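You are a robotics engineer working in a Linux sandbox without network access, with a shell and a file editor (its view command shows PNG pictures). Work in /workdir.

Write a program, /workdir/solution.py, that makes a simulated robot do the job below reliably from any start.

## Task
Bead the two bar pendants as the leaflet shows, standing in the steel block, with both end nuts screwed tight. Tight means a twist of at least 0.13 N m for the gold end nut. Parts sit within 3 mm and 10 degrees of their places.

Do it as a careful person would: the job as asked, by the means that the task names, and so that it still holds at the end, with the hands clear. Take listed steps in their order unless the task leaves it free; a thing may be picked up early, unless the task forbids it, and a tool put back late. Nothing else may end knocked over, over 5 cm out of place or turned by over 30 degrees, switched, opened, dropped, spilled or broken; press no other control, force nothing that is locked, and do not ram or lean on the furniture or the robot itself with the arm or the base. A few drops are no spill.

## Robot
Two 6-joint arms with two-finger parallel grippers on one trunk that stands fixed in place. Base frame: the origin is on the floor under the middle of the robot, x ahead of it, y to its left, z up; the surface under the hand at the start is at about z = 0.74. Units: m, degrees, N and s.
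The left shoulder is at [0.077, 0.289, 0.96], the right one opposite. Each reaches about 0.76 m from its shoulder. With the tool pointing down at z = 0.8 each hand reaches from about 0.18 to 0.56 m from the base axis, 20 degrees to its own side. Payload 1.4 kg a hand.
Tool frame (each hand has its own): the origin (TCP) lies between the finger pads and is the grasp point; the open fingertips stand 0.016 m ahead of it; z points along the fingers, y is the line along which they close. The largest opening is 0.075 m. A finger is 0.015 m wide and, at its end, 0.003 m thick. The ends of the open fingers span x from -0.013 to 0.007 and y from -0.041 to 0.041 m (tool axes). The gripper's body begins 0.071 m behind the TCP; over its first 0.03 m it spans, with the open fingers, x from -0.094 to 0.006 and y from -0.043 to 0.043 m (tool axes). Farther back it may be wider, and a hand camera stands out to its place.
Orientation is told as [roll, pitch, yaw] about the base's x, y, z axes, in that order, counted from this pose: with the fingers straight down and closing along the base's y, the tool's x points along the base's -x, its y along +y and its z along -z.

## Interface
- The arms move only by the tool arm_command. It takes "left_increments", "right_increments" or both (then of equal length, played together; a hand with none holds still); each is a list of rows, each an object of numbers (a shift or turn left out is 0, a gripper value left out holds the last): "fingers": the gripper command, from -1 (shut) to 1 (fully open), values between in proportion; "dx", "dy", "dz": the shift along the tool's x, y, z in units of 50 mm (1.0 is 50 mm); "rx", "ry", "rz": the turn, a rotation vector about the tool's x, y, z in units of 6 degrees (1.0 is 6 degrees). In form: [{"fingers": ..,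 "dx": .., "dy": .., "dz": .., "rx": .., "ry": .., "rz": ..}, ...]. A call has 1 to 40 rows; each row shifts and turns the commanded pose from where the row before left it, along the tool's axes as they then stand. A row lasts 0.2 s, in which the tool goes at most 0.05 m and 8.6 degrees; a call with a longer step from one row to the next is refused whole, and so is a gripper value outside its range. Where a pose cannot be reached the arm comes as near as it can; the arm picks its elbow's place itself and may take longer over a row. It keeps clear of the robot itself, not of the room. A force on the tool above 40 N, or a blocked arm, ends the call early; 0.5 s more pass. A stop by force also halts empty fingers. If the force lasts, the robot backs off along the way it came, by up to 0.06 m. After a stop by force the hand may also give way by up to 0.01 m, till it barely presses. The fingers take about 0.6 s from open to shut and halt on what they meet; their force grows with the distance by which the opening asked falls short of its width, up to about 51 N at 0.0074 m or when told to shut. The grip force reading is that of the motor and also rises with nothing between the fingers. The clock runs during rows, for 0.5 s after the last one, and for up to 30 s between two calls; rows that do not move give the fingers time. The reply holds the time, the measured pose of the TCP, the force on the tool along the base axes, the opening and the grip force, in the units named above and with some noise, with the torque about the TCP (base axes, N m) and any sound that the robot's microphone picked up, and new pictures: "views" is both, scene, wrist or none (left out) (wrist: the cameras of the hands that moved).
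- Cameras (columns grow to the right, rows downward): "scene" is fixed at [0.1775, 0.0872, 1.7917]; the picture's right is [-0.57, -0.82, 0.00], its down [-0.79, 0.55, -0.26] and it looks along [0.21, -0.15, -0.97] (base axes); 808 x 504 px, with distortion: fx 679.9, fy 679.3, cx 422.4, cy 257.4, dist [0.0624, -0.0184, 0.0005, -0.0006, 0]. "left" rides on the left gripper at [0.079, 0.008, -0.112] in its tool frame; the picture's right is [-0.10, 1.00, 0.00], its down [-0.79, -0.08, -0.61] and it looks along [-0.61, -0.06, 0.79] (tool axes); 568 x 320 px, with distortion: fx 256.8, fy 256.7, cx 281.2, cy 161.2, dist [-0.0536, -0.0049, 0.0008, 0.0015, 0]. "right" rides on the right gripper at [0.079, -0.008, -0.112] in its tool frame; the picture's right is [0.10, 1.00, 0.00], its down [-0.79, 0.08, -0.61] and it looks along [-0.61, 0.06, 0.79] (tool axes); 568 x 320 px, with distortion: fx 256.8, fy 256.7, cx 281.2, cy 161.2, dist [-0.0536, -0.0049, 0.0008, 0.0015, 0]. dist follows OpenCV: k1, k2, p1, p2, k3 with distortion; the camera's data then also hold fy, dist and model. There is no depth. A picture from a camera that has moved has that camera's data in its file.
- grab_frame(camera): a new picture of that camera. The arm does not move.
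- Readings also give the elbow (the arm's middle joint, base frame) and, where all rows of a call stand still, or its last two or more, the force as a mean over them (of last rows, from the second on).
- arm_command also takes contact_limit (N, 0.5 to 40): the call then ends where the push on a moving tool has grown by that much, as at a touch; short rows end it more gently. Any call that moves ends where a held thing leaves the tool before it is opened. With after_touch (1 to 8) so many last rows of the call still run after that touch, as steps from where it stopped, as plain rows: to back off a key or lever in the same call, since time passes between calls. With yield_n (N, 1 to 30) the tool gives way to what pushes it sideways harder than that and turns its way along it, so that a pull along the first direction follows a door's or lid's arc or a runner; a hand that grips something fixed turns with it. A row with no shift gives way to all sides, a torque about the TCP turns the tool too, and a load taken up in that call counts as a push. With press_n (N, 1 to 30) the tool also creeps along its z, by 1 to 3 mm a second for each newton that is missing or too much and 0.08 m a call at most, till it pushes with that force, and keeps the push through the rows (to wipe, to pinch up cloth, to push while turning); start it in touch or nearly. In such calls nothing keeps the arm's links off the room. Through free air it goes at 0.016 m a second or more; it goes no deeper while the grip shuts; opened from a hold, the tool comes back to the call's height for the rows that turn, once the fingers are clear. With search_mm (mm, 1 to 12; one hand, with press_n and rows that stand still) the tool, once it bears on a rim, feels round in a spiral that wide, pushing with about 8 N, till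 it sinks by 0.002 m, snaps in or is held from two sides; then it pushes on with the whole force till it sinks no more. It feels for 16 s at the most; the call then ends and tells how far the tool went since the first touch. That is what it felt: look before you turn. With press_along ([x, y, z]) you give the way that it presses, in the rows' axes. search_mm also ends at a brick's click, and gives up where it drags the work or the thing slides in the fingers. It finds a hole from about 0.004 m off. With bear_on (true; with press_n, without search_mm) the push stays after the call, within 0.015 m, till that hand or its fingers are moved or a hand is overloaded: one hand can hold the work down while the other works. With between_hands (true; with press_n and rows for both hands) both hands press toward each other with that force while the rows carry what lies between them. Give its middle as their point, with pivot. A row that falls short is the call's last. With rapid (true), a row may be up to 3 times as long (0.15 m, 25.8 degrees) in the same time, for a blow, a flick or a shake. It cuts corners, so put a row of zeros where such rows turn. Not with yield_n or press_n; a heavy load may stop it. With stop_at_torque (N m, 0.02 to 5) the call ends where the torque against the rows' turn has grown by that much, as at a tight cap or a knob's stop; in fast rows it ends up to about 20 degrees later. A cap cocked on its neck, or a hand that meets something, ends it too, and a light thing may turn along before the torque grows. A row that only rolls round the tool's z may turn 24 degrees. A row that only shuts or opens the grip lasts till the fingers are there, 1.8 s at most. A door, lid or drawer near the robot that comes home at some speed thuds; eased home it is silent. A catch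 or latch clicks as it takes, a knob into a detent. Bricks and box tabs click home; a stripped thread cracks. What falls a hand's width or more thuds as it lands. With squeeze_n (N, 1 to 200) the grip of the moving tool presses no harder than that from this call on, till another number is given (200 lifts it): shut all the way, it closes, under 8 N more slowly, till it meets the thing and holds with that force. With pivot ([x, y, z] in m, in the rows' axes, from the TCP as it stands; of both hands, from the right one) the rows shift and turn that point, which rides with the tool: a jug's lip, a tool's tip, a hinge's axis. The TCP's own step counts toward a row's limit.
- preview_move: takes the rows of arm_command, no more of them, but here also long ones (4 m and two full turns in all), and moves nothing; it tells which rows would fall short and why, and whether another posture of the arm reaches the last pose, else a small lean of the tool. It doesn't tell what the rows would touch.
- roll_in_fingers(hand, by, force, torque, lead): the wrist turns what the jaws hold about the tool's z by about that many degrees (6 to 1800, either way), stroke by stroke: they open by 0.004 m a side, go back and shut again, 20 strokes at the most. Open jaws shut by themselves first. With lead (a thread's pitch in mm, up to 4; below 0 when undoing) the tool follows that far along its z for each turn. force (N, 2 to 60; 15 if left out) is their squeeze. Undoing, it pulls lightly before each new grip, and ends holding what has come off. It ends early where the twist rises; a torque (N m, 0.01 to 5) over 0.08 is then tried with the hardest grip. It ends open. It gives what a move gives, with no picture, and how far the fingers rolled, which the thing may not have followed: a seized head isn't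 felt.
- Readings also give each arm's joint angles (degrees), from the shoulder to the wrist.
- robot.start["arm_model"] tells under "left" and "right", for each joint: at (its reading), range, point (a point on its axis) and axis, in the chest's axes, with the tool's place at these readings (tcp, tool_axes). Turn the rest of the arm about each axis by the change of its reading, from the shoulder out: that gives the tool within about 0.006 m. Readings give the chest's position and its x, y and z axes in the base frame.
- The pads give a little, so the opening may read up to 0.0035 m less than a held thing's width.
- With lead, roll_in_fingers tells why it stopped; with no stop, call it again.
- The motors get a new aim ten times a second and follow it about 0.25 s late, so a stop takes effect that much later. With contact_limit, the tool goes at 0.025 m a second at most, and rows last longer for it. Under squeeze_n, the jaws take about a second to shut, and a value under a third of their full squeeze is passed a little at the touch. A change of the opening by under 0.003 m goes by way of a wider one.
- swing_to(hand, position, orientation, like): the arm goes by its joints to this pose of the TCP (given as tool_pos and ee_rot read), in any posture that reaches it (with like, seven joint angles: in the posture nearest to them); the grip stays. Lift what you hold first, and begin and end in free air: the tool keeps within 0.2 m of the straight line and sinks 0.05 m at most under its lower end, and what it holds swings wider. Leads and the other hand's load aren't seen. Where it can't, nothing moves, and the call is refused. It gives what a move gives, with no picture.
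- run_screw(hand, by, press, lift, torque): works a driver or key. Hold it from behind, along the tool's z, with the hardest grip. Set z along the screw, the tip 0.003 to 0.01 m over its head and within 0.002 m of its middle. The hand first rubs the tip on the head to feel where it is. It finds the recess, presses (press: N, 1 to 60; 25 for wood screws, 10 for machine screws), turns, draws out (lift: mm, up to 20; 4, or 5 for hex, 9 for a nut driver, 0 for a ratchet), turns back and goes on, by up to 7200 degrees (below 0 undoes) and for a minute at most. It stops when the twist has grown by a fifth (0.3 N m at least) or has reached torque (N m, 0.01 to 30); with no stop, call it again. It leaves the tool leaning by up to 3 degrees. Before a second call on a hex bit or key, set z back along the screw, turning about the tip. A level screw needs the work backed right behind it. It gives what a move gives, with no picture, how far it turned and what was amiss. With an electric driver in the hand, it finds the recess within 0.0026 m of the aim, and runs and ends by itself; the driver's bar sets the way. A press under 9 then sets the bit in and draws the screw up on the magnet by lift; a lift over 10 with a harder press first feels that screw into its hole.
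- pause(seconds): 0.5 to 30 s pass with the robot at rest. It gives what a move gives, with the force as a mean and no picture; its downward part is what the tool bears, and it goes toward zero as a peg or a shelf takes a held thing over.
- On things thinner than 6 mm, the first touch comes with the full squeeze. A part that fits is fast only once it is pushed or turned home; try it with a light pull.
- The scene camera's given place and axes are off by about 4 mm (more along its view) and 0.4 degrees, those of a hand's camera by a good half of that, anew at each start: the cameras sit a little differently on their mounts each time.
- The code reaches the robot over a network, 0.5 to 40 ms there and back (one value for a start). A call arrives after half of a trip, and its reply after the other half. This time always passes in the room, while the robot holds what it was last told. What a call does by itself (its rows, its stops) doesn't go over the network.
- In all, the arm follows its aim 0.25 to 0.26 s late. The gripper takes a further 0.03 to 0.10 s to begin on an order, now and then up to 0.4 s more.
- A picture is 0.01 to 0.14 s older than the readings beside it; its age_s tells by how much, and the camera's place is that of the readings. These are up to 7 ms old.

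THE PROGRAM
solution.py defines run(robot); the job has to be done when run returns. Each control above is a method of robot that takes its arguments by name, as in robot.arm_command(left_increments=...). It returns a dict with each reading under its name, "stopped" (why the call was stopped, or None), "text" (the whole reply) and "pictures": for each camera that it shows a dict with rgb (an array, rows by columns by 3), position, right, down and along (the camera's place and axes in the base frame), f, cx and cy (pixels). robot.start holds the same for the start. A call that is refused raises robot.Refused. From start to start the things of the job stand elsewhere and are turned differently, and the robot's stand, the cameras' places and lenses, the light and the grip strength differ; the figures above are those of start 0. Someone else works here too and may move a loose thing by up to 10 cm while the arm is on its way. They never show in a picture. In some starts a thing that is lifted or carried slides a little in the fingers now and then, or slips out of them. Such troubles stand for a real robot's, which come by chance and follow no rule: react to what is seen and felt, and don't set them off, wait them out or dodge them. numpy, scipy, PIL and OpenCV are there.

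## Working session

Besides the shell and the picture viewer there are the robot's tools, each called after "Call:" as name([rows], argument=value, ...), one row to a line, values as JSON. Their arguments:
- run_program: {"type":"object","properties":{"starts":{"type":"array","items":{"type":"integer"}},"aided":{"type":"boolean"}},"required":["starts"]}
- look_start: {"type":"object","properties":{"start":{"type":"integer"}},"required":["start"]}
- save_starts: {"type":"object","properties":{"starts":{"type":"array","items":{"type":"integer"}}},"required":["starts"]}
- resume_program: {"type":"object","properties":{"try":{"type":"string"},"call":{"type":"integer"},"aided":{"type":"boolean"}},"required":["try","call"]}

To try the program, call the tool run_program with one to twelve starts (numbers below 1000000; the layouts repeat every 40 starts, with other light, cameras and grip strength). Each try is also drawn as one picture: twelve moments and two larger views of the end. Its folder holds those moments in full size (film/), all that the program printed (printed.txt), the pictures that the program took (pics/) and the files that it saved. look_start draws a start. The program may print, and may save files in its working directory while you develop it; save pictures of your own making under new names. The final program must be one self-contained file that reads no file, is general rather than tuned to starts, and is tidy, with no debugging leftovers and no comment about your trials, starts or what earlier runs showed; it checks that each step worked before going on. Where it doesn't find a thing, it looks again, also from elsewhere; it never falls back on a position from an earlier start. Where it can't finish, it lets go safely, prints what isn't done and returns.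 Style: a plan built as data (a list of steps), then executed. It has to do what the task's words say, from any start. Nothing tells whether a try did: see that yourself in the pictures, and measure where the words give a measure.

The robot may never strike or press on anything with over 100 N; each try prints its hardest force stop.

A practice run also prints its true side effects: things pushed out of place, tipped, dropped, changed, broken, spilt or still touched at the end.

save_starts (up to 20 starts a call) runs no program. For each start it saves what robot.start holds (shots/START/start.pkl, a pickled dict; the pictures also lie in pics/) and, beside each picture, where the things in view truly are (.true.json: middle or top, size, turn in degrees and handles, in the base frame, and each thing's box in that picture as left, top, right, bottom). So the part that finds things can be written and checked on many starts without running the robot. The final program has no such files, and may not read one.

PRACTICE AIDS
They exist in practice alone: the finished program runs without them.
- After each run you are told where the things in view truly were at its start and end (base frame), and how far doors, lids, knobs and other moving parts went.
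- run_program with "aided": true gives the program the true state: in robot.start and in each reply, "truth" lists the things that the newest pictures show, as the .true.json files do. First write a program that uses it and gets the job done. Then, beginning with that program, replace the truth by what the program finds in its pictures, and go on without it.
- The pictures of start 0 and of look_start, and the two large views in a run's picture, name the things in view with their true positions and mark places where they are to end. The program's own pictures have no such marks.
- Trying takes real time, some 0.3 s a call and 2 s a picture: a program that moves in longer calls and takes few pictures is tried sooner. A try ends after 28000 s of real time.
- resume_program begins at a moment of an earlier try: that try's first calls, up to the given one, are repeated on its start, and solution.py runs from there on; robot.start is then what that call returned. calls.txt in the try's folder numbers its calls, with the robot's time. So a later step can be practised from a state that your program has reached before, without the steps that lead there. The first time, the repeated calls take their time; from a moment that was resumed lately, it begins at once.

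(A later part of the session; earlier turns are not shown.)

```bash
cd /workdir; cat src/50_space.py src/55_choices.py
```

```text
# ---------------------------------------------------------------- room for the hand

PAD_EDGE, FINGER_TIP = 0.0067, 0.0175
BRUSH = 0.002
WRIST_RADIUS = 0.042
WALL_Y = 0.64
BODY_BOXES = np.array([[[-0.094, -0.045, -0.11], [0.007, 0.045, -0.066]],
                       [[0.0, -0.021, -0.133], [0.099, 0.021, -0.103]]])


def finger_section(z):
    """The far edge and the thickness of a finger at places along it."""
    along, far, thick = np.array(FINGER_SECTIONS[::-1]).T / 1000
    return np.interp(z, along, far), np.interp(z, along, thick)


def fingertip(R):
    """The lowest point of the fingertips' ends, midway between them, in the tool frame."""
    return np.array([0.0062 if R[2, 0] < 0 else -0.006, 0, FINGER_TIP])


def pad_point(R, height, shift):
    """The point of the pads that is at a height above the fingertips, a shift ahead of the middle."""
    up, corner = R[2], fingertip(R)
    x = -0.0028 * up[0] - shift
    return np.array([x, 0, corner[2] + (height - up[0] * (x - corner[0])) / up[2]])


class Space:
    """What stands in a hand's way: the fixtures, balls for small things, and the things around."""

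    def __init__(self, fixtures, balls):
        self.fixtures = fixtures
        self.balls = np.vstack([np.c_[fixtures.board.point(PINS), np.full(len(PINS), 0.0025)], *balls])

    def clearance(self, pose, narrow, wide, floor):
        """The least gap to the hand while it opens from narrow to wide; its tips may be on the floor."""
        p, R = pose
        centres, radii = (self.balls[:, :3] - p) @ R, self.balls[:, 3]
        x, y, z = centres.T
        far, thick = finger_section(z)
        gaps = [box_distance(np.c_[np.maximum(x - PAD_EDGE, 0.76 * (far - x)),
                                   np.maximum(narrow / 2 - abs(y), abs(y) - wide / 2 - thick),
                                   np.maximum(z - FINGER_TIP, -0.085 - z)]) - radii]
        gaps += [box_distance(np.maximum(low - centres, centres - high)) - radii - 0.003
                 for low, high in BODY_BOXES]
        fingers, body = self.hand_points(pose, narrow, wide)
        gaps.append(body[:, 2] - self.fixtures.ground(body) - 0.004)
        for box in (self.fixtures.board, self.fixtures.stand, self.fixtures.block):
            if box.top > floor + 0.002:
                gaps += [box.distance(fingers), box.distance(body) - 0.004]
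        return np.hstack(gaps).min()

    @staticmethod
    def hand_points(pose, narrow, wide):
        """Points on the fingers' edges, and on the corners of the gripper's body and the camera."""
        z = np.r_[np.arange(16, -31, -3), -40, -50, -65, -80] / 1000
        far, thick = finger_section(z)
        fingers = np.vstack([np.c_[PAD_EDGE + t * (far - PAD_EDGE), side * y, z] for side in (-1, 1)
                             for t in (0, 0.5, 1) for y in (narrow / 2 + 0 * z, wide / 2 + thick)])
        body = [corner for box in BODY_BOXES for corner in product(*box.T)]
        body += [(-0.09, side * (wide / 2 + 0.024), -0.055) for side in (-1, 1)]
        return pose[0] + fingers @ pose[1].T, pose[0] + np.array(body) @ pose[1].T

    def overhang(self, pose, wide, wrist):
        """How far hand and wrist stand out toward the leaflet, the things beside the board or a wall."""
        x, y, z = self.fixtures.board.local(np.vstack([*self.hand_points(pose, 0, wide), wrist])).T
        at = self.fixtures.board.local(pose[0])
        ahead = (x - 0.5 * (z - TABLE_Z)).max() - max(0.15, at[0] + 0.016)
        aside = (abs(y) * (z < TABLE_Z + 0.07)).max() - max(0.42, abs(at[1]) + 0.03)
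        return max(ahead, aside, 3 * (abs(y).max() + WRIST_RADIUS - WALL_Y), 0)

    def risk(self, arm, pose, narrow, wide, floor):
        """A cost for coming down to a pose: none with room to spare, infinite if it can't be done."""
        if not (arm.reaches(pose) and arm.reaches((pose[0] + 0.012 * UP, pose[1])) and arm.sees_fingertips(pose)):
            return np.inf
        wrist = arm.wrist_bulk(pose)
        gap = (norm(self.balls[:, :3] - wrist[:, None]) - self.balls[:, 3]).min() - WRIST_RADIUS
        gap = min(gap, self.clearance(pose, narrow, wide, floor))
        if gap > -BRUSH:
            gap = min(gap, *(self.clearance(step, wide, wide, floor) for step in arm.way_up(pose)[1:]))
        if gap <= -BRUSH:
            return np.inf
        return (8 * max(0, 1 - gap / 0.005) ** 2 + 10 * (gap < 0) + 2 * max(0, 1 - arm.trunk_gap(pose) / 0.02)
                + self.overhang(pose, wide, wrist) / 0.01 + 30 * arm.stretch(pose) ** 3)


def cheapest(options, extra_cost):
    """Of (cost, option) pairs, the option that costs least once its extra cost is added; or None."""
    best, choice = np.inf, None
    for cost, option in sorted(options, key=lambda pair: pair[0]):
        if cost >= best:
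            break
        cost += extra_cost(option)
        if cost < best:
            best, choice = cost, option
    return choice
# ---------------------------------------------------------------- choosing grips and places

Grip = namedtuple("Grip", "arm R point opening")
Hold = namedtuple("Hold", "arm part point axis")
LEANS = (-28, -22, -15, -7, 0, 6, 12, 17, 21, 25, 28, 33, 38, 42, 45)
STRINGING_LEANS = (11, 29)
TAB_TILT = np.radians(10)
TURNING_SPOT = np.array([0.42, 0.25, BOARD_Z])
PAD_SHIFTS = {0: 0, 0.0025: 0.8, -0.0025: 0.8, -0.004: 5}


def held_axis(part, R):
    """A part's axis in the tool frame, once the pads have squared it."""
    axis = part.axis @ R
    return unit(axis * ([0, 1, 0] if abs(axis[1]) > 0.7 else [1, 0, 1]))


def upright_lean(hold):
    """The lean of the tool at which the held part stands upright."""
    lean = np.degrees(np.arctan2(-hold.axis[0], -hold.axis[2]))
    return (lean + 80) % 180 - 80 if hold.part.kind is BEAD else lean


def ready(hold):
    """Whether the held part stands upright at a lean that suits putting it on."""
    return abs(hold.axis[1]) < 0.3 and STRINGING_LEANS[0] < upright_lean(hold) < STRINGING_LEANS[1]


def landings(hold):
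    """(cost, lean, whether the part then stands) for putting the held part down at each lean."""
    leans = np.array(LEANS)
    tilts = abs((upright_lean(hold) - leans + 180) % 360 - 180) if abs(hold.axis[1]) < 0.7 else 90 + 0 * leans
    stands = (tilts < 27) & (hold.part.kind is not BAR)
    costs = np.where(stands, 5 + tilts / 10, 19 + abs(tilts - 90) / 8 + 20 * (abs(tilts - 90) > 20))
    return list(zip(costs + abs(leans - 12) / 60, LEANS, stands))


class Choices:
    """Ways to take a part toward one of the two slots, with the room as it is now."""

    def __init__(self, arms, fixtures, others, strung, side):
        self.arms, self.fixtures, self.side = arms, fixtures, side
        loose = [ball for part in others for ball in part.balls()]
        bars = {s: [np.r_[fixtures.slot(s) + h * UP, 0.009] for h in np.arange(0, 0.071, 0.01)]
                for s in HANDS if strung[s]}
        self.space = Space(fixtures, loose + sum(bars.values(), []))
        bars.pop(side, None)
        self.slot_space = Space(fixtures, loose + sum(bars.values(), []))
        self.spots = self.free_spots()
        self.handy_spots = np.array([bool(side) and self.handy(spot) for spot in self.spots])
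        self.known = {}

    def over_slot(self, hold, taken_at):
        """The tool's axes for putting a part on as it is held, or None; taken_at are those of the grip."""
        arm, lean, slot = hold.arm, upright_lean(hold), self.fixtures.slot(self.side)
        if not ready(hold):
            return None
        if hold.part.kind is BAR:
            heights = (0.005, 0.032)
            turn = np.degrees(self.fixtures.block.place[2] - self.fixtures.stand.place[2])
            yaws = [yaw_and_lean(taken_at)[0] + turn + half for half in (0, 180)]
        else:
            heights = (0.036, BAR_HEIGHT + 0.022)
            yaws = [arm.bearing(slot) + turn for turn in (0, 15, -15, 30, -30, 45, -45)]
        for R in (attitude(yaw, lean) for yaw in yaws):
            low, high = (pose_for(hold.point, slot + h * UP, R) for h in heights)
            if arm.reaches(high) and self.slot_space.risk(arm, low, 0.013, 0.024, BLOCK_Z) < 2:
                return R
        return None

    def free_spots(self):
        """Places on the board with nothing near them."""
        fixtures = self.fixtures
        grid = product(np.linspace(-0.084, 0.084, 7), np.linspace(-0.28, 0.28, 21), [BOARD_Z])
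        spots = fixtures.board.point(np.array(list(grid)))
        balls = self.space.balls
        gap = (norm(flat(spots[:, None] - balls[:, :3])) - 2.5 * balls[:, 3]).min(1)
        return spots[(gap > 0.022) & (fixtures.block.outside(spots) > 0.03)
                     & (fixtures.stand.outside(spots) > 0.03)]

    def handy(self, spot):
        """Whether an arm could take an upright part straight from a spot to the slot."""
        ends = (spot + 0.01 * UP, self.fixtures.slot(self.side) + 0.09 * UP)
        return any(all(arm.reaches((p, attitude(arm.bearing(p), 22)), 7) for p in ends) for arm in self.arms.values())

    def spot_risk(self, arm, spot, turn, lean):
        """The risk of bringing the fingers down on a free spot, turned so far from the arm's bearing."""
        key = (arm.hand, *spot, turn, lean)
            R = attitude(arm.bearing(spot) + turn, lean)
            pose = pose_for(pad_point(R, 0.0065, 0), spot + 0.0065 * UP, R)
            self.known[key] = self.space.risk(arm, pose, 0.013, 0.03, BOARD_Z)

    def turnable(self, spot, axis):
        """Whether an arm could grip a part that lies about at a spot so as to stand it upright."""
        along = np.degrees(np.arctan2(axis[1], axis[0]))
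        for arm, (yaw, lean) in product(self.arms.values(), ((along + 180, LEANS[-1]), (along, LEANS[0]))):
            turn = 15 * round(((yaw - arm.bearing(spot) + 180) % 360 - 180) / 15)
            if abs(turn) < 95 and all(self.spot_risk(arm, spot + [shift, 0, 0], turn + off, lean) < 2
                                      for shift, off in product((-0.012, 0.012), (-15, 15))):
                return True
        return False

    def put_down(self, hold):
        """(cost, place of the part's middle, the tool's axes) for putting a held part on the board.

        It is stood upright where the wrist allows, else laid where the next grip can do that.
        """
        arm = hold.arm
        away = {True: 5 * norm(self.spots - self.fixtures.slot(self.side)) + 3 * ~self.handy_spots,
                False: 5 * norm(self.spots - TURNING_SPOT * [1, np.sign(BASE[arm.hand][1]), 1])}
        options = [(cost + far + abs(turn) / 60, (cost + far, spot, turn, lean, stands))
                   for cost, lean, stands in landings(hold)
                   for far, spot in zip(away[stands], self.spots) for turn in (0, 30, -30, 60, -60)]

        def extra_cost(option):
            _, spot, turn, lean, stands = option
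            cost = self.spot_risk(arm, spot, turn, lean)
            if cost == np.inf or stands or hold.part.kind is BAR:
                return cost
            return cost + 4 * (not self.turnable(spot, attitude(arm.bearing(spot) + turn, lean) @ hold.axis))

        choice = cheapest(options, extra_cost)
        if choice is None:
            return None
        cost, spot, turn, lean, _ = choice
        R = attitude(arm.bearing(spot) + turn, lean)
        height = max(hold.part.moved(spot, R @ hold.axis).depth, R[2] @ (hold.point - fingertip(R)))
        return cost + extra_cost(choice), spot + height * UP, R

    def onward_cost(self, hold, R):
        """The cost of what must follow a grip."""
        bar = hold.part.kind is BAR
        key = (hold.arm.hand, round(upright_lean(hold)), abs(hold.axis[1]) > 0.7, bar and round(yaw_and_lean(R)[0]))
            upright = self.over_slot(hold, R)
            if upright is not None:
                tilted = pose_for(hold.point, self.fixtures.slot(self.side), rot_y(-TAB_TILT) @ upright)
                self.known[key] = 3 * bar * max(0, 1 - hold.arm.trunk_gap(tilted) / 0.025)
            else:
                placing = None if bar else self.put_down(hold)
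                self.known[key] = placing[0] if placing else np.inf

    def grip(self, part, last_arm):
        """The best way to grip a part, or None."""
        floor = float(self.fixtures.ground(part.centre))
        height = max(part.centre[2] - floor, 0.0055)
        options = []
        for arm in self.arms.values():
            bearing = arm.bearing(part.centre)
            if part.tilt > 15:
                along = np.degrees(np.arctan2(part.axis[1], part.axis[0]))
                yaws = along + np.arange(0, 360, 90 if abs(part.tilt - 90) < 15 else 180)
            else:
                yaws = np.degrees(self.fixtures.board.place[2]) + np.arange(0, 360, 15)
            turns = [turn for turn in (yaws - bearing + 180) % 360 - 180 if abs(turn) < 115]
            for turn, lean in product(turns, LEANS):
                R = attitude(bearing + turn, lean)
                hold = Hold(arm, part, pad_point(R, height, 0), held_axis(part, R))
                at_least = 0 if ready(hold) else min(landings(hold))[0]
                for shift, opening in product(PAD_SHIFTS, (0.027, 0.022)):
                    cost = (abs(lean - 20) / 12 + abs(turn) / 60 + PAD_SHIFTS[shift]
                            + (opening < 0.025) + 0.3 * (arm is not last_arm))
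                    grip = Grip(arm, R, pad_point(R, height, shift), opening + 0.003 * (abs(hold.axis[1]) > 0.7))
                    options.append((cost + at_least, (grip, hold, at_least)))

        def extra_cost(option):
            (arm, R, point, opening), hold, at_least = option
            pose = pose_for(point, flat(part.centre) + (floor + height) * UP, R)
            cost = self.space.risk(arm, pose, part.kind.width, opening, floor)
            if cost == np.inf:
                return cost
            tips = pose[0] + (fingertip(R) + np.outer([-0.5, 0.5], [0, opening, 0])) @ R.T
            if floor == BOARD_Z:
                cost += np.clip(1 + self.fixtures.board.outside(tips).min() / 0.004, 0, 2) * 4
            return cost + self.onward_cost(hold._replace(point=point), R) - at_least

        choice = cheapest(options, extra_cost)
        return choice and choice[0]
```

```bash
cd /workdir; cat src/58_bench.py
```

```text
# ---------------------------------------------------------------- keeping track of the work

SIGN = {"left": 1, "right": -1}
KIT = ["red", "green", "white", "white", "blue", "blue", "black", "yellow", "nut", "nut", "pink", "purple"]
# Place over the board, yaw, lean and opening of the left hand; the right hand mirrors them.
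OVERVIEWS = [((-0.09, 0.12, 0.93), -25, 15, 0.04), ((-0.06, 0.02, 0.9), -10, 25, 0.02),
             ((0.01, 0.06, 0.91), -90, -15, 0.075), ((0.01, 0.19, 0.91), -90, -15, 0.02),
             ((0.01, 0.33, 0.91), -80, -15, 0.075)]
OVERVIEW_SHIFTS = [(0, 0, 0), (0.04, 0.04, 0), (-0.04, -0.03, 0), (0.02, -0.05, 0)]
LEAST_SLIDE = 0.0008


class Bench:
    """Both arms, and what their cameras have told about the things on the table."""

    def __init__(self, robot):
        self.robot = robot
        self.calibration = Calibration()
        self.arms = {hand: Arm(robot, hand, self.calibration) for hand in HANDS}
        self.lost = True
        self.arm = None
        self.hold, self.up_at_grip = None, None
        self.parts = []
        self.strung = {side: [] for side in HANDS}
        self.grey = dict.fromkeys(HANDS, np.full(3, 4.8))
        self.overview_shifts = cycle(OVERVIEW_SHIFTS)

    @property
    def fixtures(self):
        return self.calibration.fixtures()

    def choices(self, side, part):
        others = [other for other in self.parts if other is not part]
        return Choices(self.arms, self.fixtures, others, self.strung, side)

    def park(self):
        """Move the working arm out of the way, to its side of the board."""
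        if self.arm:
            side, base = SIGN[self.arm.hand], BASE[self.arm.hand]
            bearing = side * np.interp(side * self.calibration.board[1], (-0.15, -0.03), (3, 36))
            place = base + rot_z(np.radians(bearing)) @ [0.205, 0, 0.01]
            self.arm.travel((place, attitude(bearing, 12)))
        self.arm = None

    def use(self, arm):
        if arm is not self.arm:
            self.park()
            arm.anchor()
        self.arm = arm
        return arm

    def look(self):
        """The working hand's newest picture, posed by the fixtures that it shows."""
        arm = self.arm
        view = arm.picture()
        if self.hold:
            view.hidden |= cover(view, [self.hold.part.moved(self.hold.point, self.hold.axis).points], 5)
        view.located = self.calibration.locate(arm, view, [side for side in HANDS if not self.strung[side]])
        grey = board_grey(view, self.fixtures)
        view.grey = self.grey[arm.hand] = self.grey[arm.hand] if grey is None else grey
        log("look", arm.hand[0], view.located > 0, f"{view.fits.sum()}/{len(view.fits)}")
        return view

    def hover(self, goal, **options):
        """Take the working hand to the pose that goal() gives, till a picture agrees; returns that picture."""
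        arm = self.arm
        for _ in range(3):
            if norm(flat(arm.pose[0] - goal()[0])) < 0.02 and norm(arm.pose[1] - goal()[1]).max() < 0.25:
                arm.go(goal(), step=0.006, look=True, **options)
            else:
                arm.travel(goal(), look=True, **options)
            view = self.look()
            if norm(arm.pose[0] - goal()[0]) < 0.007:
                break
            log("AGAIN", (arm.pose[0] - goal()[0]) * 1e3)
        return view

    def overview(self, arm, number, shift=(0, 0, 0)):
        """Take a hand to one of the places from which it sees much of the table."""
        place, yaw, lean, opening = OVERVIEWS[number]
        side = SIGN[arm.hand]
        pose = self.fixtures.board.point(np.add(place, shift) * [1, side, 1]), attitude(side * yaw, lean)
        self.use(arm).travel(arm.eased(pose), opening=opening, look=True)
        arm.learn_mount()

    def try_board(self, board, view):
        """Start the calibration afresh with the board near a place; tells what share of a picture fits."""
        for _ in range(3):
            self.calibration.start_over(board)
            share = self.calibration.locate(self.arm, view, ())
            board = board - self.calibration.displacement(self.arm.hand)
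        return share

    def find_board(self, guesses):
        """Of the places where the board seems to be, take the one that best fits a hand's picture."""
        for number, arm in product((0, 1), self.arms.values()):
            self.calibration.start_over(guesses[0])
            self.overview(arm, number)
            view = arm.picture()
            trials = guesses + board_guesses(view.at(*self.calibration.camera_pose(arm)), 2)
            shares = [self.try_board(board, view) for board in trials]
            log("board", np.array(trials).ravel(), np.array(shares))
            if max(shares) > 0:
                self.try_board(next(b for b, s in zip(trials, shares) if s > max(shares) - 0.03), view)
                log("board at", self.calibration.board * [1000, 1000, 57.3])
                return
        raise Trouble("the board was not found")

    def get_bearings(self):
        """Clear the way, find the board and survey the table, learning the arms' errors meanwhile."""
        guesses = board_guesses(View(self.robot.start["pictures"]["scene"]))
        self.calibration.start_over(guesses[0])
        for arm in self.arms.values():
            if arm.aim is None:
                arm.learn_mount()
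                self.use(arm)
        self.find_board(guesses)
        self.lost = False
        self.survey()

    def survey(self):
        """Look over the table with both hands, and note where the loose parts are."""
        views, shift = [], next(self.overview_shifts)
        for arm in sorted(self.arms.values(), key=lambda arm: arm is not self.arm):
            for number in range(len(OVERVIEWS)):
                self.overview(arm, number, shift)
                views.append(self.look())
            if sum(view.located > 0 for view in views[-len(OVERVIEWS):]) < 2:
                self.lost = True
                raise Trouble(f"the {arm.hand} hand's pictures do not fit the board")
        fixtures, used = self.fixtures, sum(self.strung.values(), [])
        pendants = [fixtures.slot(side) + rings([(7.5, 0), (7.5, 15 * len(names) - 6)])
                    for side, names in self.strung.items() if names]
        for view in views:
            view.hidden |= cover(view, pendants, 2)
        self.parts = find_bars(views, fixtures, 2 - used.count("bar"))
        self.parts += find_parts(views, fixtures, list((Counter(KIT) - Counter(used)).elements()))
        log("parts", *(f"{part.name}{np.round(part.centre[:2] * 1e3)}" for part in self.parts))

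    def find(self, name):
        found = [part for part in self.parts if part.name == name]
        if not found:
            raise Trouble(f"no {name} part was found")
        return max(found, key=lambda part: part.centre[1])

    def sight(self, view, part, span, by_colour=True):
        """Correct a part's place by a picture; tells its likeness."""
        seen, score = search(view, part, (span, span))
        log("sighted", part.name, (seen.centre - part.centre) * 1e3, round(score, 2), seen.centre * 1e3)
        if score < 0.28 or (by_colour and part.kind is not BAR and not has_colour(view, seen)):
            raise Trouble(f"the {part.name} part is not where it was seen")
        part.centre = seen.centre
        return score

    def inspect(self, part, view):
        """Look at a bead or a nut closely from three more sides, to tell how it rests."""
        floor, views = float(self.fixtures.ground(part.centre)), [view]
        space = self.choices(None, part).space
        arms = sorted(self.arms.values(), key=lambda arm: norm(part.centre - BASE[arm.hand]))
        for turns in ((-50, -30, -15), (50, 30, 15), (0,)):
            for height, arm, turn, lean in product((0.045, 0.085), arms, turns, (-15, -5, 5, 15, 25, 35, 45)):
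                R = attitude(arm.bearing(part.centre) + turn, lean)
                pose = pose_for(0.01 * UP, part.centre + height * UP, R)
                if space.risk(arm, pose, 0, 0.05, floor) < 3:
                    self.use(arm).travel(pose, opening=0.05, look=True)
                    views.append(self.look())
                    break
        self.sight(views[-1], part, 0.009)
        fits = resting_fits(views, part, floor)
        _, best = max(fits, key=lambda fit: fit[0])
        log("inspected", part.name, len(views), round(fits[0][0], 2), round(max(fit[0] for fit in fits[1:]), 2), round(best.tilt), best.axis)
        part.centre, part.axis, part.inspected = best.centre, best.axis, True

    def as_expected(self, part):
        """Check a part from just above it; where it rests in another way, find out how."""
        view, place = self.look(), part.centre
        score = self.sight(view, part, 0.009 if part.tilt < 15 else 0.014)
        if not (part.kind is BAR or part.inspected or (part.kind is BEAD and part.tilt < 15 and score > 0.78)):
            upright, *lying = (fit[0] for fit in resting_fits([view], part, float(self.fixtures.ground(place))))
            log("resting", round(upright, 2), round(max(lying), 2))
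            if part.tilt > 15 or upright < max(lying) + 0.08:
                self.inspect(part, view)
                return False
        return norm(part.centre - place) < 0.004

    def check_hold(self):
        if not HELD_WIDTHS[0] < self.arm.opening < HELD_WIDTHS[1]:
            raise Trouble("the fingers do not hold the part")

    def measure_hold(self, view):
        """Find the held part in a picture: it is off along the surface that it stood on, or has slid down."""
        self.check_hold()
        arm, part, point, axis = self.hold
        view = view.at(*arm.mount)
        view.hidden = cover(view, hand_hulls(arm.opening), 1)
        up, across = arm.pose[1][2], np.array([0, 1, 0])
        (seen, score), (sunk, sunk_score) = (
            search(view, part.moved(point, axis), (0.006, 0.0015), np.array([way, across]))
            for way in (np.cross(self.up_at_grip, across), up))
        if (point - sunk.centre) @ up > LEAST_SLIDE and sunk_score > score - 0.04:
            log("SLID", (point - sunk.centre) @ up * 1e3, round(sunk_score, 2))
            seen = sunk
        log("hold", seen.centre * 1e3, (seen.centre - point) * 1e3, round(score, 2))
        self.hold = self.hold._replace(point=seen.centre)

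    def rod_tip(self, view, side):
        """Where the tip of a seated bar is, or None if it does not show."""
        tip = Part("tip", self.fixtures.slot(side) + BAR_HEIGHT * UP)
        seen, score = search(view, tip, (0.003, 0.005))
        log("rod", (seen.centre - tip.centre) * 1e3, round(score, 2))
        return seen.centre if score > 0.35 else None

    def height_on_bar(self, name, side):
        """The height of a bead's or a nut's middle once it is put on."""
        if name == "nut":
            return BLOCK_Z + BAR_HEIGHT + 0.003
        return BLOCK_Z + 2 * BAR.half + (2 * len(self.strung[side]) - 1) * BEAD.half

    def shows_on_bar(self, view, name, side):
        """Whether a picture shows the part that was put on last in its place."""
        if name == "bar":
            return self.rod_tip(view, side) is not None
        part = Part(name, flat(self.fixtures.slot(side)) + self.height_on_bar(name, side) * UP)
        seen, score = search(view, part, (0.003, 0.003))
        log("on bar", name, (seen.centre - part.centre) * 1e3, round(score, 2))
        return score > 0.42

    def confirm(self, name, side):
        """Make sure that a part is on, if need be from other sides, and note it."""
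        arm, over = self.arm, self.fixtures.slot(side) + (BAR_HEIGHT + 0.03) * UP
        for turn in (None, 25, -25):
            if turn:
                arm.travel(arm.eased((over, attitude(arm.bearing(over) + turn, 18))), opening=0.04, look=True)
            if self.shows_on_bar(self.look(), name, side):
                self.strung[side].append(name)
                return
        raise Trouble(f"the {name} part is not in its place")
```

```bash
cd /workdir; cat src/60_job.py src/90_plan.py; ls -la runs/030_start197 runs/030_start176; ls tmp | head -50
```

```text
# ---------------------------------------------------------------- the skills

TAB_PUSHES = np.repeat([[2.5, 0, -0.5], [0.3, 3, -0.5], [2, 0.3, -1], [0.3, 2, -1], [0.3, 0.3, -1.5]], 3, 0)
TIP_SEARCH = np.array([[0, 0], [-1.2, 0], [1.5, 0], [0, 0], [-2.7, 0], [0, 1.3], [0, -1.3], [2.5, 0]]) / 1000
THREAD_TURNS = 6.2
WRIST_STIFFNESS = 0.15      # N m for each degree that the wrist lags
SEATED_TWIST, TIGHT_TWIST, LEAST_TWIST = 0.06, 0.2, 0.155


class Job(Bench):
    """Taking the parts and putting them together."""

    def __init__(self, robot):
        super().__init__(robot)
        self.upright = None

    def pick(self, part, grip):
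        """Set the fingertips down on either side of a part and shut them; False if it lies otherwise."""
        arm, R, point, opening = grip
        floor = float(self.fixtures.ground(part.centre))
        height = R[2] @ (point - fingertip(R))

        def level():
            return flat(part.centre) + (floor + height) * UP

        self.use(arm).travel(pose_for(point, level() + 0.025 * UP, R), opening=opening, look=True)
        if not self.as_expected(part):
            return False
        for attempt in range(4):
            arm.go(*(pose_for(point, level() + z * UP, R) for z in (0.016, 0.004)), step=0.004)
            arm.line_up(point, level(), 0.0012)
            depth = level()[2] - arm.lower(point, level()[2] - 0.005)
            if depth > 0.0025:
                depth = level()[2] - arm.lower(point, level()[2] - 0.011)
            log("touch", round(depth * 1e3, 1))
            if not -0.004 < depth < 0.008:
                raise Trouble("the fingertips did not meet the surface")
            arm.relax(look=True)
            view = self.look()
            log("seen at", round((arm.place(fingertip(R))[2] - floor) * 1e3, 1))
            if attempt < 2 and arm.place(fingertip(R))[2] > floor + 0.003:
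                continue
            self.calibration.touched(arm, fingertip(R), floor)
            self.sight(view.at(*self.calibration.camera_pose(arm)), part, 0.005, by_colour=False)
            off = (level() - arm.place(point)) @ rot_z(np.radians(yaw_and_lean(R)[0]))
            log("off", off * 1e3)
            if abs(off[0]) < 0.0025 and abs(off[1]) < 0.0035:
                break
        arm.fingers(0, squeeze_n=part.kind.squeeze)
        log("shut", round(arm.opening * 1e3, 1))
        self.check_hold()
        p, R = arm.pose
        middle = ((part.centre - p) @ R) * [1, 0, 1]
        middle += R[2] * (part.centre[2] - floor - R[2] @ (middle - fingertip(R)))
        self.hold, self.up_at_grip = Hold(arm, part, middle, held_axis(part, R)), R[2]
        self.parts.remove(part)
        arm.go((p + 0.004 * UP, R), (p + 0.02 * UP, R), step=0.008, look=True)
        self.measure_hold(self.look())
        return True

    def release(self):
        self.check_hold()
        self.hold = None
        self.arm.relax()
        self.arm.fingers(0.025)

    def put_down(self, side):
        """Put the held part on a free place of the board."""
        arm, part, point, axis = self.hold
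        placing = self.choices(side, part).put_down(self.hold)
        if placing is None:
            raise Trouble("there is no room to put a part down")
        _, place, R = placing
        log("put down", place * 1e3, np.round(yaw_and_lean(R)), round(angle_between(R @ axis, UP)))
        self.measure_hold(self.hover(lambda: pose_for(point, place + 0.012 * UP, R)))
        arm.lower(point, place[2] - 0.004)
        self.parts.append(part.moved(arm.place(self.hold.point), R @ axis).settled(BOARD_Z))
        self.release()

    def bring(self, name, side):
        """Get a part into a hand that can put it on; returns the tool's axes for that."""
        for _ in range(10):
            if self.hold:
                return self.upright
            part = self.find(name)
            choices = self.choices(side, part)
            grip = choices.grip(part, self.arm)
            if grip is None:
                raise Trouble(f"there is no way to grip the {name} part")
            self.upright = choices.over_slot(Hold(grip.arm, part, grip.point, held_axis(part, grip.R)), grip.R)
            log("grip", name, part.centre * 1e3, grip.arm.hand, np.round(yaw_and_lean(grip.R)), grip.point * 1e3, self.upright is not None)
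            if self.pick(part, grip) and self.upright is None:
                self.put_down(side)
        raise Trouble(f"the {name} part could not be brought into reach")

    def seat(self, name, side):
        """Stand a bar in a slot: a corner of its tab goes in first and slides into the slot's corner."""
        upright = self.bring(name, side)
        arm, way = self.arm, np.array([-1, SIGN[side], 0])
        for twist in np.radians([0, 4, -4, 0, 7, -7]):
            block = self.fixtures.block.R
            R = rot_z(twist) @ upright
            tilt = block @ rot_y(way[0] * TAB_TILT) @ rot_x(-way[1] * TAB_TILT) @ block.T

            def corner():
                return (self.hold.point - (BAR.half + TAB_LENGTH) * self.hold.axis
                        + upright.T @ block @ (way * TAB_HALF))

            def entry():
                return self.fixtures.slot(side) + block @ (way * [0.0005, 0.003, 0])

            def over():
                return pose_for(corner(), entry() + 0.014 * UP, tilt @ R)

            self.measure_hold(self.hover(over))
            slot = self.fixtures.slot(side)
            self.calibration.block_touched()
            if arm.come_down(corner(), entry(), 0.003, 0.0008) < 0:
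                arm.lower(corner(), BLOCK_Z - 0.003)
            nook, pushes = slot + block @ (way * [*SLOT_HALF, 0]), (TAB_PUSHES * (way + UP)) @ block.T
            arm.push_about(corner(), nook - 0.002 * UP, pushes)
            log("  slid", (arm.place(corner()) - nook) @ block * 1e3)
            arm.follow([pose_for(corner(), nook - 0.006 * UP, R)], turn=2.5, push=pushes[-1])
            log("  upright", (arm.place(corner()) - nook) @ block * 1e3)
            point, seated = self.hold.point, slot + BAR.half * UP
            if arm.place(corner())[2] < BLOCK_Z - 0.004:
                arm.follow([pose_for(point, seated, R)], step=0.003, push=-1.5 * UP)
                log("seated", (arm.place(point) - seated) * 1e3)
                if arm.place(point)[2] < seated[2] + 0.0025:
                    break
            arm.go((flat(arm.pose[0]) + over()[0][2] * UP, arm.pose[1]), step=0.005)
        else:
            raise Trouble("the bar did not go into its slot")
        self.release()
        arm.go(pose_for(point, seated + 0.03 * UP, R), pose_for(point, seated + 0.075 * UP, R),
               step=0.02, look=True)
        self.confirm(name, side)

    def put_on(self, name, side):
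        """Bring a bead or a nut onto a bar's tip; returns the tip's place and the tool's axes."""
        R = self.bring(name, side)
        arm, ahead = self.arm, rot_z(np.radians(yaw_and_lean(R)[0]))

        def end():
            return self.hold.point - self.hold.part.kind.half * self.hold.axis

        def over():
            return pose_for(end(), self.fixtures.slot(side) + (BAR_HEIGHT + 0.014) * UP, R)

        enough = 0.0037 if name == "nut" else 0.0048
        for offset in TIP_SEARCH:
            view = self.hover(over)
            self.measure_hold(view)
            tip = self.rod_tip(view, side)
            if tip is None:
                tip = self.fixtures.slot(side) + BAR_HEIGHT * UP
            log("  over", (arm.place(end()) - tip) @ ahead * 1e3)
            self.calibration.block_touched()
            depth = arm.come_down(end(), tip + ahead[:, :2] @ offset, 0.006)
            if 0.0013 < depth < enough:
                depth = tip[2] - arm.lower(end(), tip[2] - 0.0085)
                log("    again", (arm.place(end()) - tip) @ ahead * 1e3, np.degrees(arm.lag))
            if depth > enough and norm(flat(arm.place(end()) - tip)) < 0.0045:
                return tip, R
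            arm.go((arm.pose[0] + (depth + 0.006) * UP, arm.pose[1]), step=0.005)
        raise Trouble(f"the {name} part did not go on")

    def string(self, name, side):
        """Thread a bead onto a bar and lower it toward the one before."""
        tip, R = self.put_on(name, side)
        arm, _, point, _ = self.hold
        low = flat(tip) + max(self.height_on_bar(name, side) + 0.004, tip[2] - 0.025) * UP
        arm.follow([pose_for(point, low, R)], step=0.005)
        log("lowered", (arm.place(point) - low) * 1e3)
        self.release()
        arm.go(pose_for(point, tip + 0.012 * UP, R), step=0.012, look=True)
        self.confirm(name, side)

    def cap(self, name, side):
        """Set a nut on a bar's tip."""
        tip, R = self.put_on(name, side)
        arm, _, point, _ = self.hold
        arm.follow([pose_for(point, tip + 0.003 * UP, R)], push=-UP)
        log("capped", (arm.place(point) - tip) * 1e3)
        self.release()
        arm.go(pose_for(point, tip + 0.022 * UP, R), step=0.012, look=True)
        self.confirm(name, side)

    def stroke_for(self, side):
        """An arm, and the poses of its widest clockwise stroke about a nut."""
        nut = self.fixtures.slot(side) + (BAR_HEIGHT + 0.001) * UP
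        arms = sorted(self.arms.values(), key=lambda arm: arm is not self.arm)
        for span, lean, arm in product(range(90, 10, -10), (15, 21, 27), arms):
            turns = [attitude(arm.bearing(nut) + turn, lean) for turn in np.linspace(span, -span, span // 4 + 2)]
            poses = [pose_for(pad_point(R, 0.0065, 0), nut, R) for R in turns]
            if all(arm.reaches(pose) and self.calibration.joints_for(arm.hand, pose)[2] > arm.STRETCHED
                   for pose in poses):
                return arm, poses
        raise Trouble("no arm can turn the nut")

    def twist(self, poses, **options):
        """Turn the held nut through poses; tells the wrist's torque at the end."""
        self.check_hold()
        self.arm.follow(poses, **options)
        log("   turned", np.degrees(self.arm.lag), self.arm.reply[self.arm.hand + "_moment"][2], round(self.arm.opening * 1e3, 1))
        return -np.degrees(self.arm.lag[5]) * WRIST_STIFFNESS

    def pull_tight(self, poses, friction):
        """From a stroke's end, turn on in short steps with a hard grip; tells whether the nut is tight."""
        arm, first, at = self.arm, max(0, len(poses) // 2 - 4), len(poses) - 1
        best = 0
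        for squeeze in (44, 50, 200):
            arm.go(*poses[first:at][::-1], turn=8.4)
            arm.fingers(0, squeeze_n=squeeze)
            log("squeeze", squeeze, arm.reply[arm.hand + "_grip_force"], round(friction, 3))
            for at in range(first + 1, min(first + 9, len(poses))):
                best = max(best, self.twist(poses[at:at + 1], turn=4.2) - friction)
                if best > TIGHT_TWIST:
                    break
            arm.relax()
            arm.fingers(0.024)
            if not SEATED_TWIST < best < TIGHT_TWIST:
                break
        log("pulled", round(best, 3))
        if best < LEAST_TWIST:
            arm.go(*poses[at:], turn=8.4)
        return best > LEAST_TWIST

    def tighten(self, name, side):
        """Screw a nut down, stroke by stroke, and pull it tight."""
        arm, poses = self.stroke_for(side)
        self.use(arm).travel((poses[0][0] + 0.025 * UP, poses[0][1]), opening=0.025, look=True)
        self.look()
        arm.go(poses[0], step=0.006)
        torques, span = [], np.degrees(norm(rot_vector(poses[1][1] @ poses[0][1].T))) * (len(poses) - 1)
        for turns in np.arange(span, 360 * (THREAD_TURNS + 3), span) / 360:
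            starting = turns < 1.1
            arm.fingers(0, squeeze_n=10 if starting else 26)
            torques.append(self.twist(poses[1:], turn=8.4, push=-1.0 * starting * UP))
            arm.fingers(0.024)
            friction = np.median([0.07, 0.07] + torques[:-1][:10])
            seated = turns > THREAD_TURNS or (not starting and torques[-1] > friction + SEATED_TWIST)
            if seated and self.pull_tight(poses, friction):
                arm.go((arm.pose[0] + 0.03 * UP, arm.pose[1]), step=0.01, look=True)
                self.look()
                return
            arm.go(*poses[-2::-1], turn=8.4)
        raise Trouble("the nut did not get tight")

    def free_hand(self, keep=()):
        """Open the working hand and lift it clear, after putting down what it holds, unless that is kept."""
        arm = self.arm
        if arm is None:
            return
        arm.relax()
        if self.hold and arm.opening < HELD_WIDTHS[0]:
            self.hold = None
        if self.hold and self.hold.part.name not in keep:
            self.put_down(arm.hand)
        if not self.hold:
            arm.fingers(max(arm.opening, 0.025))
        arm.go(*arm.way_up(arm.pose))
# ---------------------------------------------------------------- the plan

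PLAN = [
    (Job.seat, "bar", "left"), (Job.seat, "bar", "right"),
    (Job.string, "red", "left"), (Job.string, "green", "right"),
    (Job.string, "white", "left"), (Job.string, "blue", "right"),
    (Job.string, "black", "left"), (Job.string, "yellow", "right"),
    (Job.string, "white", "left"), (Job.string, "blue", "right"),
    (Job.cap, "nut", "left"), (Job.tighten, "nut", "left"),
    (Job.cap, "nut", "right"), (Job.tighten, "nut", "right"),
]
ATTEMPTS = 6


def carry_out(job, skill, name, side):
    """Do one step; after trouble, look at the table again and try anew. Tells whether it is done."""
    for arm in job.arms.values():
        arm.trunk_margin = 0.0
    for attempt in range(ATTEMPTS):
        log("=====", skill.__name__, name, side, attempt)
        try:
            if attempt:
                job.free_hand(keep=("bar",))
            if not job.hold:
                if job.lost or attempt == ATTEMPTS // 2:
                    job.get_bearings()
                elif attempt:
                    job.survey()
            skill(job, name, side)
            return True
        except (Trouble, job.robot.Refused) as trouble:
            print(f"{skill.__name__} {name} ({side}): {trouble}")
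    return False


def run(robot):
    job = Job(robot)
    left_to_do = list(dropwhile(lambda step: carry_out(job, *step), PLAN))
    for ending in (job.free_hand, job.free_hand, job.park):
        with suppress(Trouble, robot.Refused):
            ending()
    for skill, name, side in left_to_do:
        print(f"Not done: {skill.__name__} {name} ({side})")
    if not left_to_do:
        print("Both pendants are beaded and their nuts are tight.")
runs/030_start176:
total 18248
drwxr-xr-x   2 agent agent     4096 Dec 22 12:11 .
drwxr-xr-x 101 agent agent     4096 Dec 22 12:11 ..
-rw-r--r--   1 agent agent     3995 Jan  1  1970 calls.txt
-rw-r--r--   1 agent agent  1226614 Jan  1  1970 film.png
-rw-r--r--   1 agent agent     9214 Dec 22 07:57 log.txt
-rw-r--r--   1 agent agent       22 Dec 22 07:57 printed.txt
-rw-r--r--   1 agent agent   102622 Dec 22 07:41 solution.py
-rw-r--r--   1 agent agent 17321926 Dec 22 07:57 tape.pkl

runs/030_start197:
total 1484
drwxr-xr-x   2 agent agent    4096 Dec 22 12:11 .
drwxr-xr-x 101 agent agent    4096 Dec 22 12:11 ..
-rw-r--r--   1 agent agent   16187 Jan  1  1970 calls.txt
-rw-r--r--   1 agent agent 1347142 Jan  1  1970 film.png
-rw-r--r--   1 agent agent   36123 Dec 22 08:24 log.txt
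-rw-r--r--   1 agent agent      23 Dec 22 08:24 printed.txt
-rw-r--r--   1 agent agent  102622 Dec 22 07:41 solution.py
a.png
an.py
an2.py
ard.py
ard2.py
b.png
ba.py
c.py
cases.pkl
cases2.pkl
det.py
det2.py
det3.py
det4.py
det5.py
ds.py
e.py
e1.py
ed1.py
h.py
h2.py
i1.txt
i2.txt
insp_028_start140.pkl
insp_028_start145.pkl
insp_028_start157.pkl
insp_029_start121.pkl
insp_029_start122.pkl
insp_029_start125.pkl
insp_029_start133.pkl
insp_029_start134.pkl
insp_029_start140.pkl
insp_029_start145.pkl
insp_029_start167.pkl
insp_029_start171.pkl
insp_029_start178.pkl
lags.pkl
m0.png
m12.png
m18.png
m6.png
mont.py
o0.txt
o1.txt
p1.txt
p2.txt
plan_all.txt
q.py
q2.py
q3.py
```

```bash
cd /workdir; ls -la runs/*/tape.pkl | awk '{print $5, $9}' | tail -60; cat dev/tail.py; cat dev/build.py; cat dev/lib.py; df -h /workdir | tail -1; nproc; free -m
```

```text
4242194 runs/021_start41/tape.pkl
4210410 runs/021_start42/tape.pkl
11113307 runs/022_start41/tape.pkl
6806266 runs/023_start42/tape.pkl
7134336 runs/023_start44/tape.pkl
5688849 runs/023_start46/tape.pkl
10559642 runs/023_start53/tape.pkl
27578739 runs/024_start42/tape.pkl
17679161 runs/024_start44/tape.pkl
5674253 runs/024_start46/tape.pkl
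8991011 runs/025_start42/tape.pkl
10010506 runs/025_start46/tape.pkl
9121063 runs/025_start62/tape.pkl
4527173 runs/026_start100/tape.pkl
3285484 runs/026_start103/tape.pkl
4031678 runs/026_start105/tape.pkl
4444590 runs/026_start107/tape.pkl
4003461 runs/026_start108/tape.pkl
4032540 runs/026_start111/tape.pkl
3871590 runs/026_start117/tape.pkl
3512375 runs/026_start87/tape.pkl
4033347 runs/026_start91/tape.pkl
4070431 runs/026_start94/tape.pkl
4093389 runs/026_start95/tape.pkl
4007098 runs/026_start96/tape.pkl
902715 runs/027_start87/tape.pkl
932610 runs/027_start96/tape.pkl
25378803 runs/028_start121/tape.pkl
24622608 runs/028_start122/tape.pkl
23450703 runs/028_start124/tape.pkl
28741298 runs/028_start125/tape.pkl
21142308 runs/028_start127/tape.pkl
20667811 runs/028_start131/tape.pkl
28123740 runs/028_start134/tape.pkl
17658147 runs/028_start136/tape.pkl
29015588 runs/028_start140/tape.pkl
26266986 runs/028_start145/tape.pkl
38421983 runs/028_start157/tape.pkl
26403491 runs/029_start121/tape.pkl
23486818 runs/029_start122/tape.pkl
24125045 runs/029_start124/tape.pkl
21444171 runs/029_start125/tape.pkl
24909214 runs/029_start133/tape.pkl
25246860 runs/029_start134/tape.pkl
16611508 runs/029_start136/tape.pkl
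26676630 runs/029_start145/tape.pkl
24249654 runs/029_start167/tape.pkl
34944121 runs/029_start171/tape.pkl
23944653 runs/029_start178/tape.pkl
17321926 runs/030_start176/tape.pkl
19027335 runs/030_start180/tape.pkl
30813427 runs/030_start182/tape.pkl
25874175 runs/030_start187/tape.pkl
24122427 runs/030_start188/tape.pkl
29028686 runs/030_start191/tape.pkl
23490312 runs/030_start201/tape.pkl
24097783 runs/030_start211/tape.pkl
29710762 runs/030_start213/tape.pkl
23397668 runs/030_start214/tape.pkl
26399497 runs/030_start215/tape.pkl


# ================================================================ development harness
import pickle as _pickle, os as _os, traceback as _tb
np.set_printoptions(precision=2, suppress=True, linewidth=190)


def _pack(r):
    r = dict(r)
    if r.get('pictures'):
        r['pictures'] = {k: dict(v, rgb=cv2.imencode('.png', v['rgb'])[1]) for k, v in r['pictures'].items()}
    return r


def _unpack(r):
    r = dict(r)
    if r.get('pictures'):
        r['pictures'] = {k: dict(v, rgb=cv2.imdecode(v['rgb'], 1)) for k, v in r['pictures'].items()}
    return r


class ReplayEnd(BaseException):
    pass


class Tape:
    """Records calls; replays the first `upto` calls of an old tape before going live."""
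    def __init__(s, robot, old=None, upto=None):
        s.robot = robot; s.old = _pickle.load(open(old, 'rb')) if old else None
        s.upto = (len(s.old) - 1 if upto is None else upto) if old else 0
        s.Refused = robot.Refused if robot else type('Refused', (Exception,), {})
        s.start = _unpack(s.old[0][2]) if old else robot.start
        s.log = [('start', {}, _pack(s.start))]; s.truth = s.start.get('truth'); s.pics = 0; s.t = 0; s.seen = {}

    @property
    def n(s): return len(s.log) - 1

    def __getattr__(s, name):
        def call(**kw):
            i = len(s.log)
            if i <= s.upto:
                if s.old[i][0] != name: raise ReplayEnd(f'diverged at {i}: {name} for {s.old[i][0]}')
                s.log.append(s.old[i]); r = _unpack(s.old[i][2])
            elif s.robot is None: raise ReplayEnd('end of tape')
            else:
                r = getattr(s.robot, name)(**kw); s.log.append((name, kw, _pack(r)))
            if r.get('truth'): s.truth = r['truth']
            s.t = r.get('t', s.t)
            if s.robot and s.t > 2000: raise ReplayEnd('cut off')
            if r.get('stopped'): print('!!!! stopped', i, r['stopped'])
            s.pics += len(r.get('pictures') or {})
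            return r
        return call


_print = print


def print(*a, **k):
    if globals().get('TAPE') is None or TAPE.robot is None: _print(*a, **k)
    elif TAPE.n >= TAPE.upto:
        with open('log.txt', 'a') as f: _print(*a, file=f)


def log(*a):
    if globals().get('TAPE') is not None: print(TAPE.n, '%.0f' % TAPE.t, *a)


def run(robot):
    global TAPE
    TAPE = Tape(robot, *RESUME)
    try:
        MAIN(TAPE)
    except (Exception, ReplayEnd):
        print(_tb.format_exc()); _print(_tb.format_exc()[-300:])
    finally:
        _pickle.dump(TAPE.log, open('tape.pkl', 'wb'))
        _print('calls', TAPE.n, 'pictures', TAPE.pics)
"""build.py [final] | [experiment.py] [tape upto]"""
import sys,glob
def source(): return '\n\n'.join(open(f).read().rstrip('\n')+'\n' for f in sorted(glob.glob('/workdir/src/*.py')))
if __name__=='__main__':
    a=sys.argv[1:]; s=source()
    if a[:1]!=['final']:
        if a and a[0].endswith('.py'): s+='\n\n'+open(a.pop(0)).read()
        s+='\nMAIN = run\nRESUME = %r\n'%((a[0],int(a[1])) if a else (),)+open('/workdir/dev/tail.py').read()
    compile(s,'solution.py','exec'); open('/workdir/solution.py','w').write(s)
import sys,glob,pickle
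sys.path.insert(0,'/workdir/dev')
for _f in sorted(glob.glob('/workdir/src/*.py')): exec(compile(open(_f).read(),_f,'exec'))
_main=globals().get('run')
exec(open('/workdir/dev/tail.py').read())
run=_main
def last_run(start=None): return sorted(glob.glob('/workdir/runs/*_start%s'%('*' if start is None else start)))[-1]
def load_tape(d): return [(n,k,_unpack(r)) for n,k,r in pickle.load(open(d+'/tape.pkl','rb'))]
def crop(rgb,uv,h=40,S=4,flip=False):
    M=np.float32([[1/S,0,uv[0]-h+.5/S],[0,1/S,uv[1]-h+.5/S]])
    im=cv2.warpAffine(np.ascontiguousarray(rgb[...,::-1]),M,(2*h*S,2*h*S),flags=cv2.INTER_CUBIC|cv2.WARP_INVERSE_MAP)
    return im[::-1,::-1].copy() if flip else im
def sheet(ims,n,name='/workdir/tmp/a.png'):
    ims=list(ims)+[ims[0]*0]*(-len(ims)%n); cv2.imwrite(name,np.vstack([np.hstack(ims[i:i+n]) for i in range(0,len(ims),n)]))
def label(im,t): cv2.putText(im,str(t),(3,14),0,.45,(0,255,0),1,cv2.LINE_AA); return im
def scatter(x,y,cols=None,size=420,title=''):
    x=np.array(x,float);y=np.array(y,float); im=np.full((size,size,3),255,np.uint8)
    def sc(v): lo,hi=v.min(),v.max(); hi+=1e-9; return lo,hi,40+(v-lo)/(hi-lo)*(size-55)
    a,b,u=sc(x); c,d,w=sc(y)
    for t in np.linspace(0,1,5):
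        k=int(40+t*(size-55)); cv2.line(im,(k,0),(k,size),(225,)*3); cv2.line(im,(0,size-k),(size,size-k),(225,)*3)
        cv2.putText(im,'%.3g'%(a+t*(b-a)),(k-18,size-8),0,.35,(0,0,0)); cv2.putText(im,'%.3g'%(c+t*(d-c)),(0,size-k),0,.35,(0,0,0))
    for i in range(len(x)): cv2.circle(im,(int(u[i]),size-int(w[i])),3,(0,0,0) if cols is None else tuple(int(t) for t in cols[i]),-1)
    cv2.putText(im,title,(50,12),0,.45,(0,0,0)); return im
def overlay(view,pts,centre=None,h=20,S=10,flip=True,stretch=False):
    uv=view.project(pts); c=uv.mean(0) if centre is None else np.array(centre,float)
    im=crop(view.rgb,c,h,S)
    if stretch: im=((im-float(im.min()))/(float(im.max())-im.min())*255).astype(np.uint8)
    for u in (uv-c+h)*S-.5: cv2.circle(im,(int(u[0]*4),int(u[1]*4)),5,(0,255,0),-1,cv2.LINE_AA,2)
    return im[::-1,::-1].copy() if flip else im
def replay(exp,tape,upto=None):
    """runs an experiment file on a tape, offline"""
    global TAPE
    TAPE=Tape(None,tape+'/tape.pkl',upto); exec(open(exp).read(),globals())
    try: run(TAPE)
    except ReplayEnd as e: _print(e)
def rerun(d,patch=None,quiet=True):
    """replays a run offline with the solution.py that it ran; returns its globals"""
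    s=open(d+'/solution.py').read(); G={'__name__':'x'}; exec(compile(s,'old','exec'),G)
    if quiet: G['print']=lambda *a,**k:None
    if patch: patch(G)
    G['TAPE']=G['Tape'](None,d+'/tape.pkl')
    try: G['MAIN'](G['TAPE'])
    except BaseException as e: _print('  end:',repr(e)[:100])
    return G
/dev/vda        252G  3.1G   79G   4% /
2
               total        used        free      shared  buff/cache   available
Mem:            3987         356        2489          13        1376        3631
Swap:              0           0           0
```

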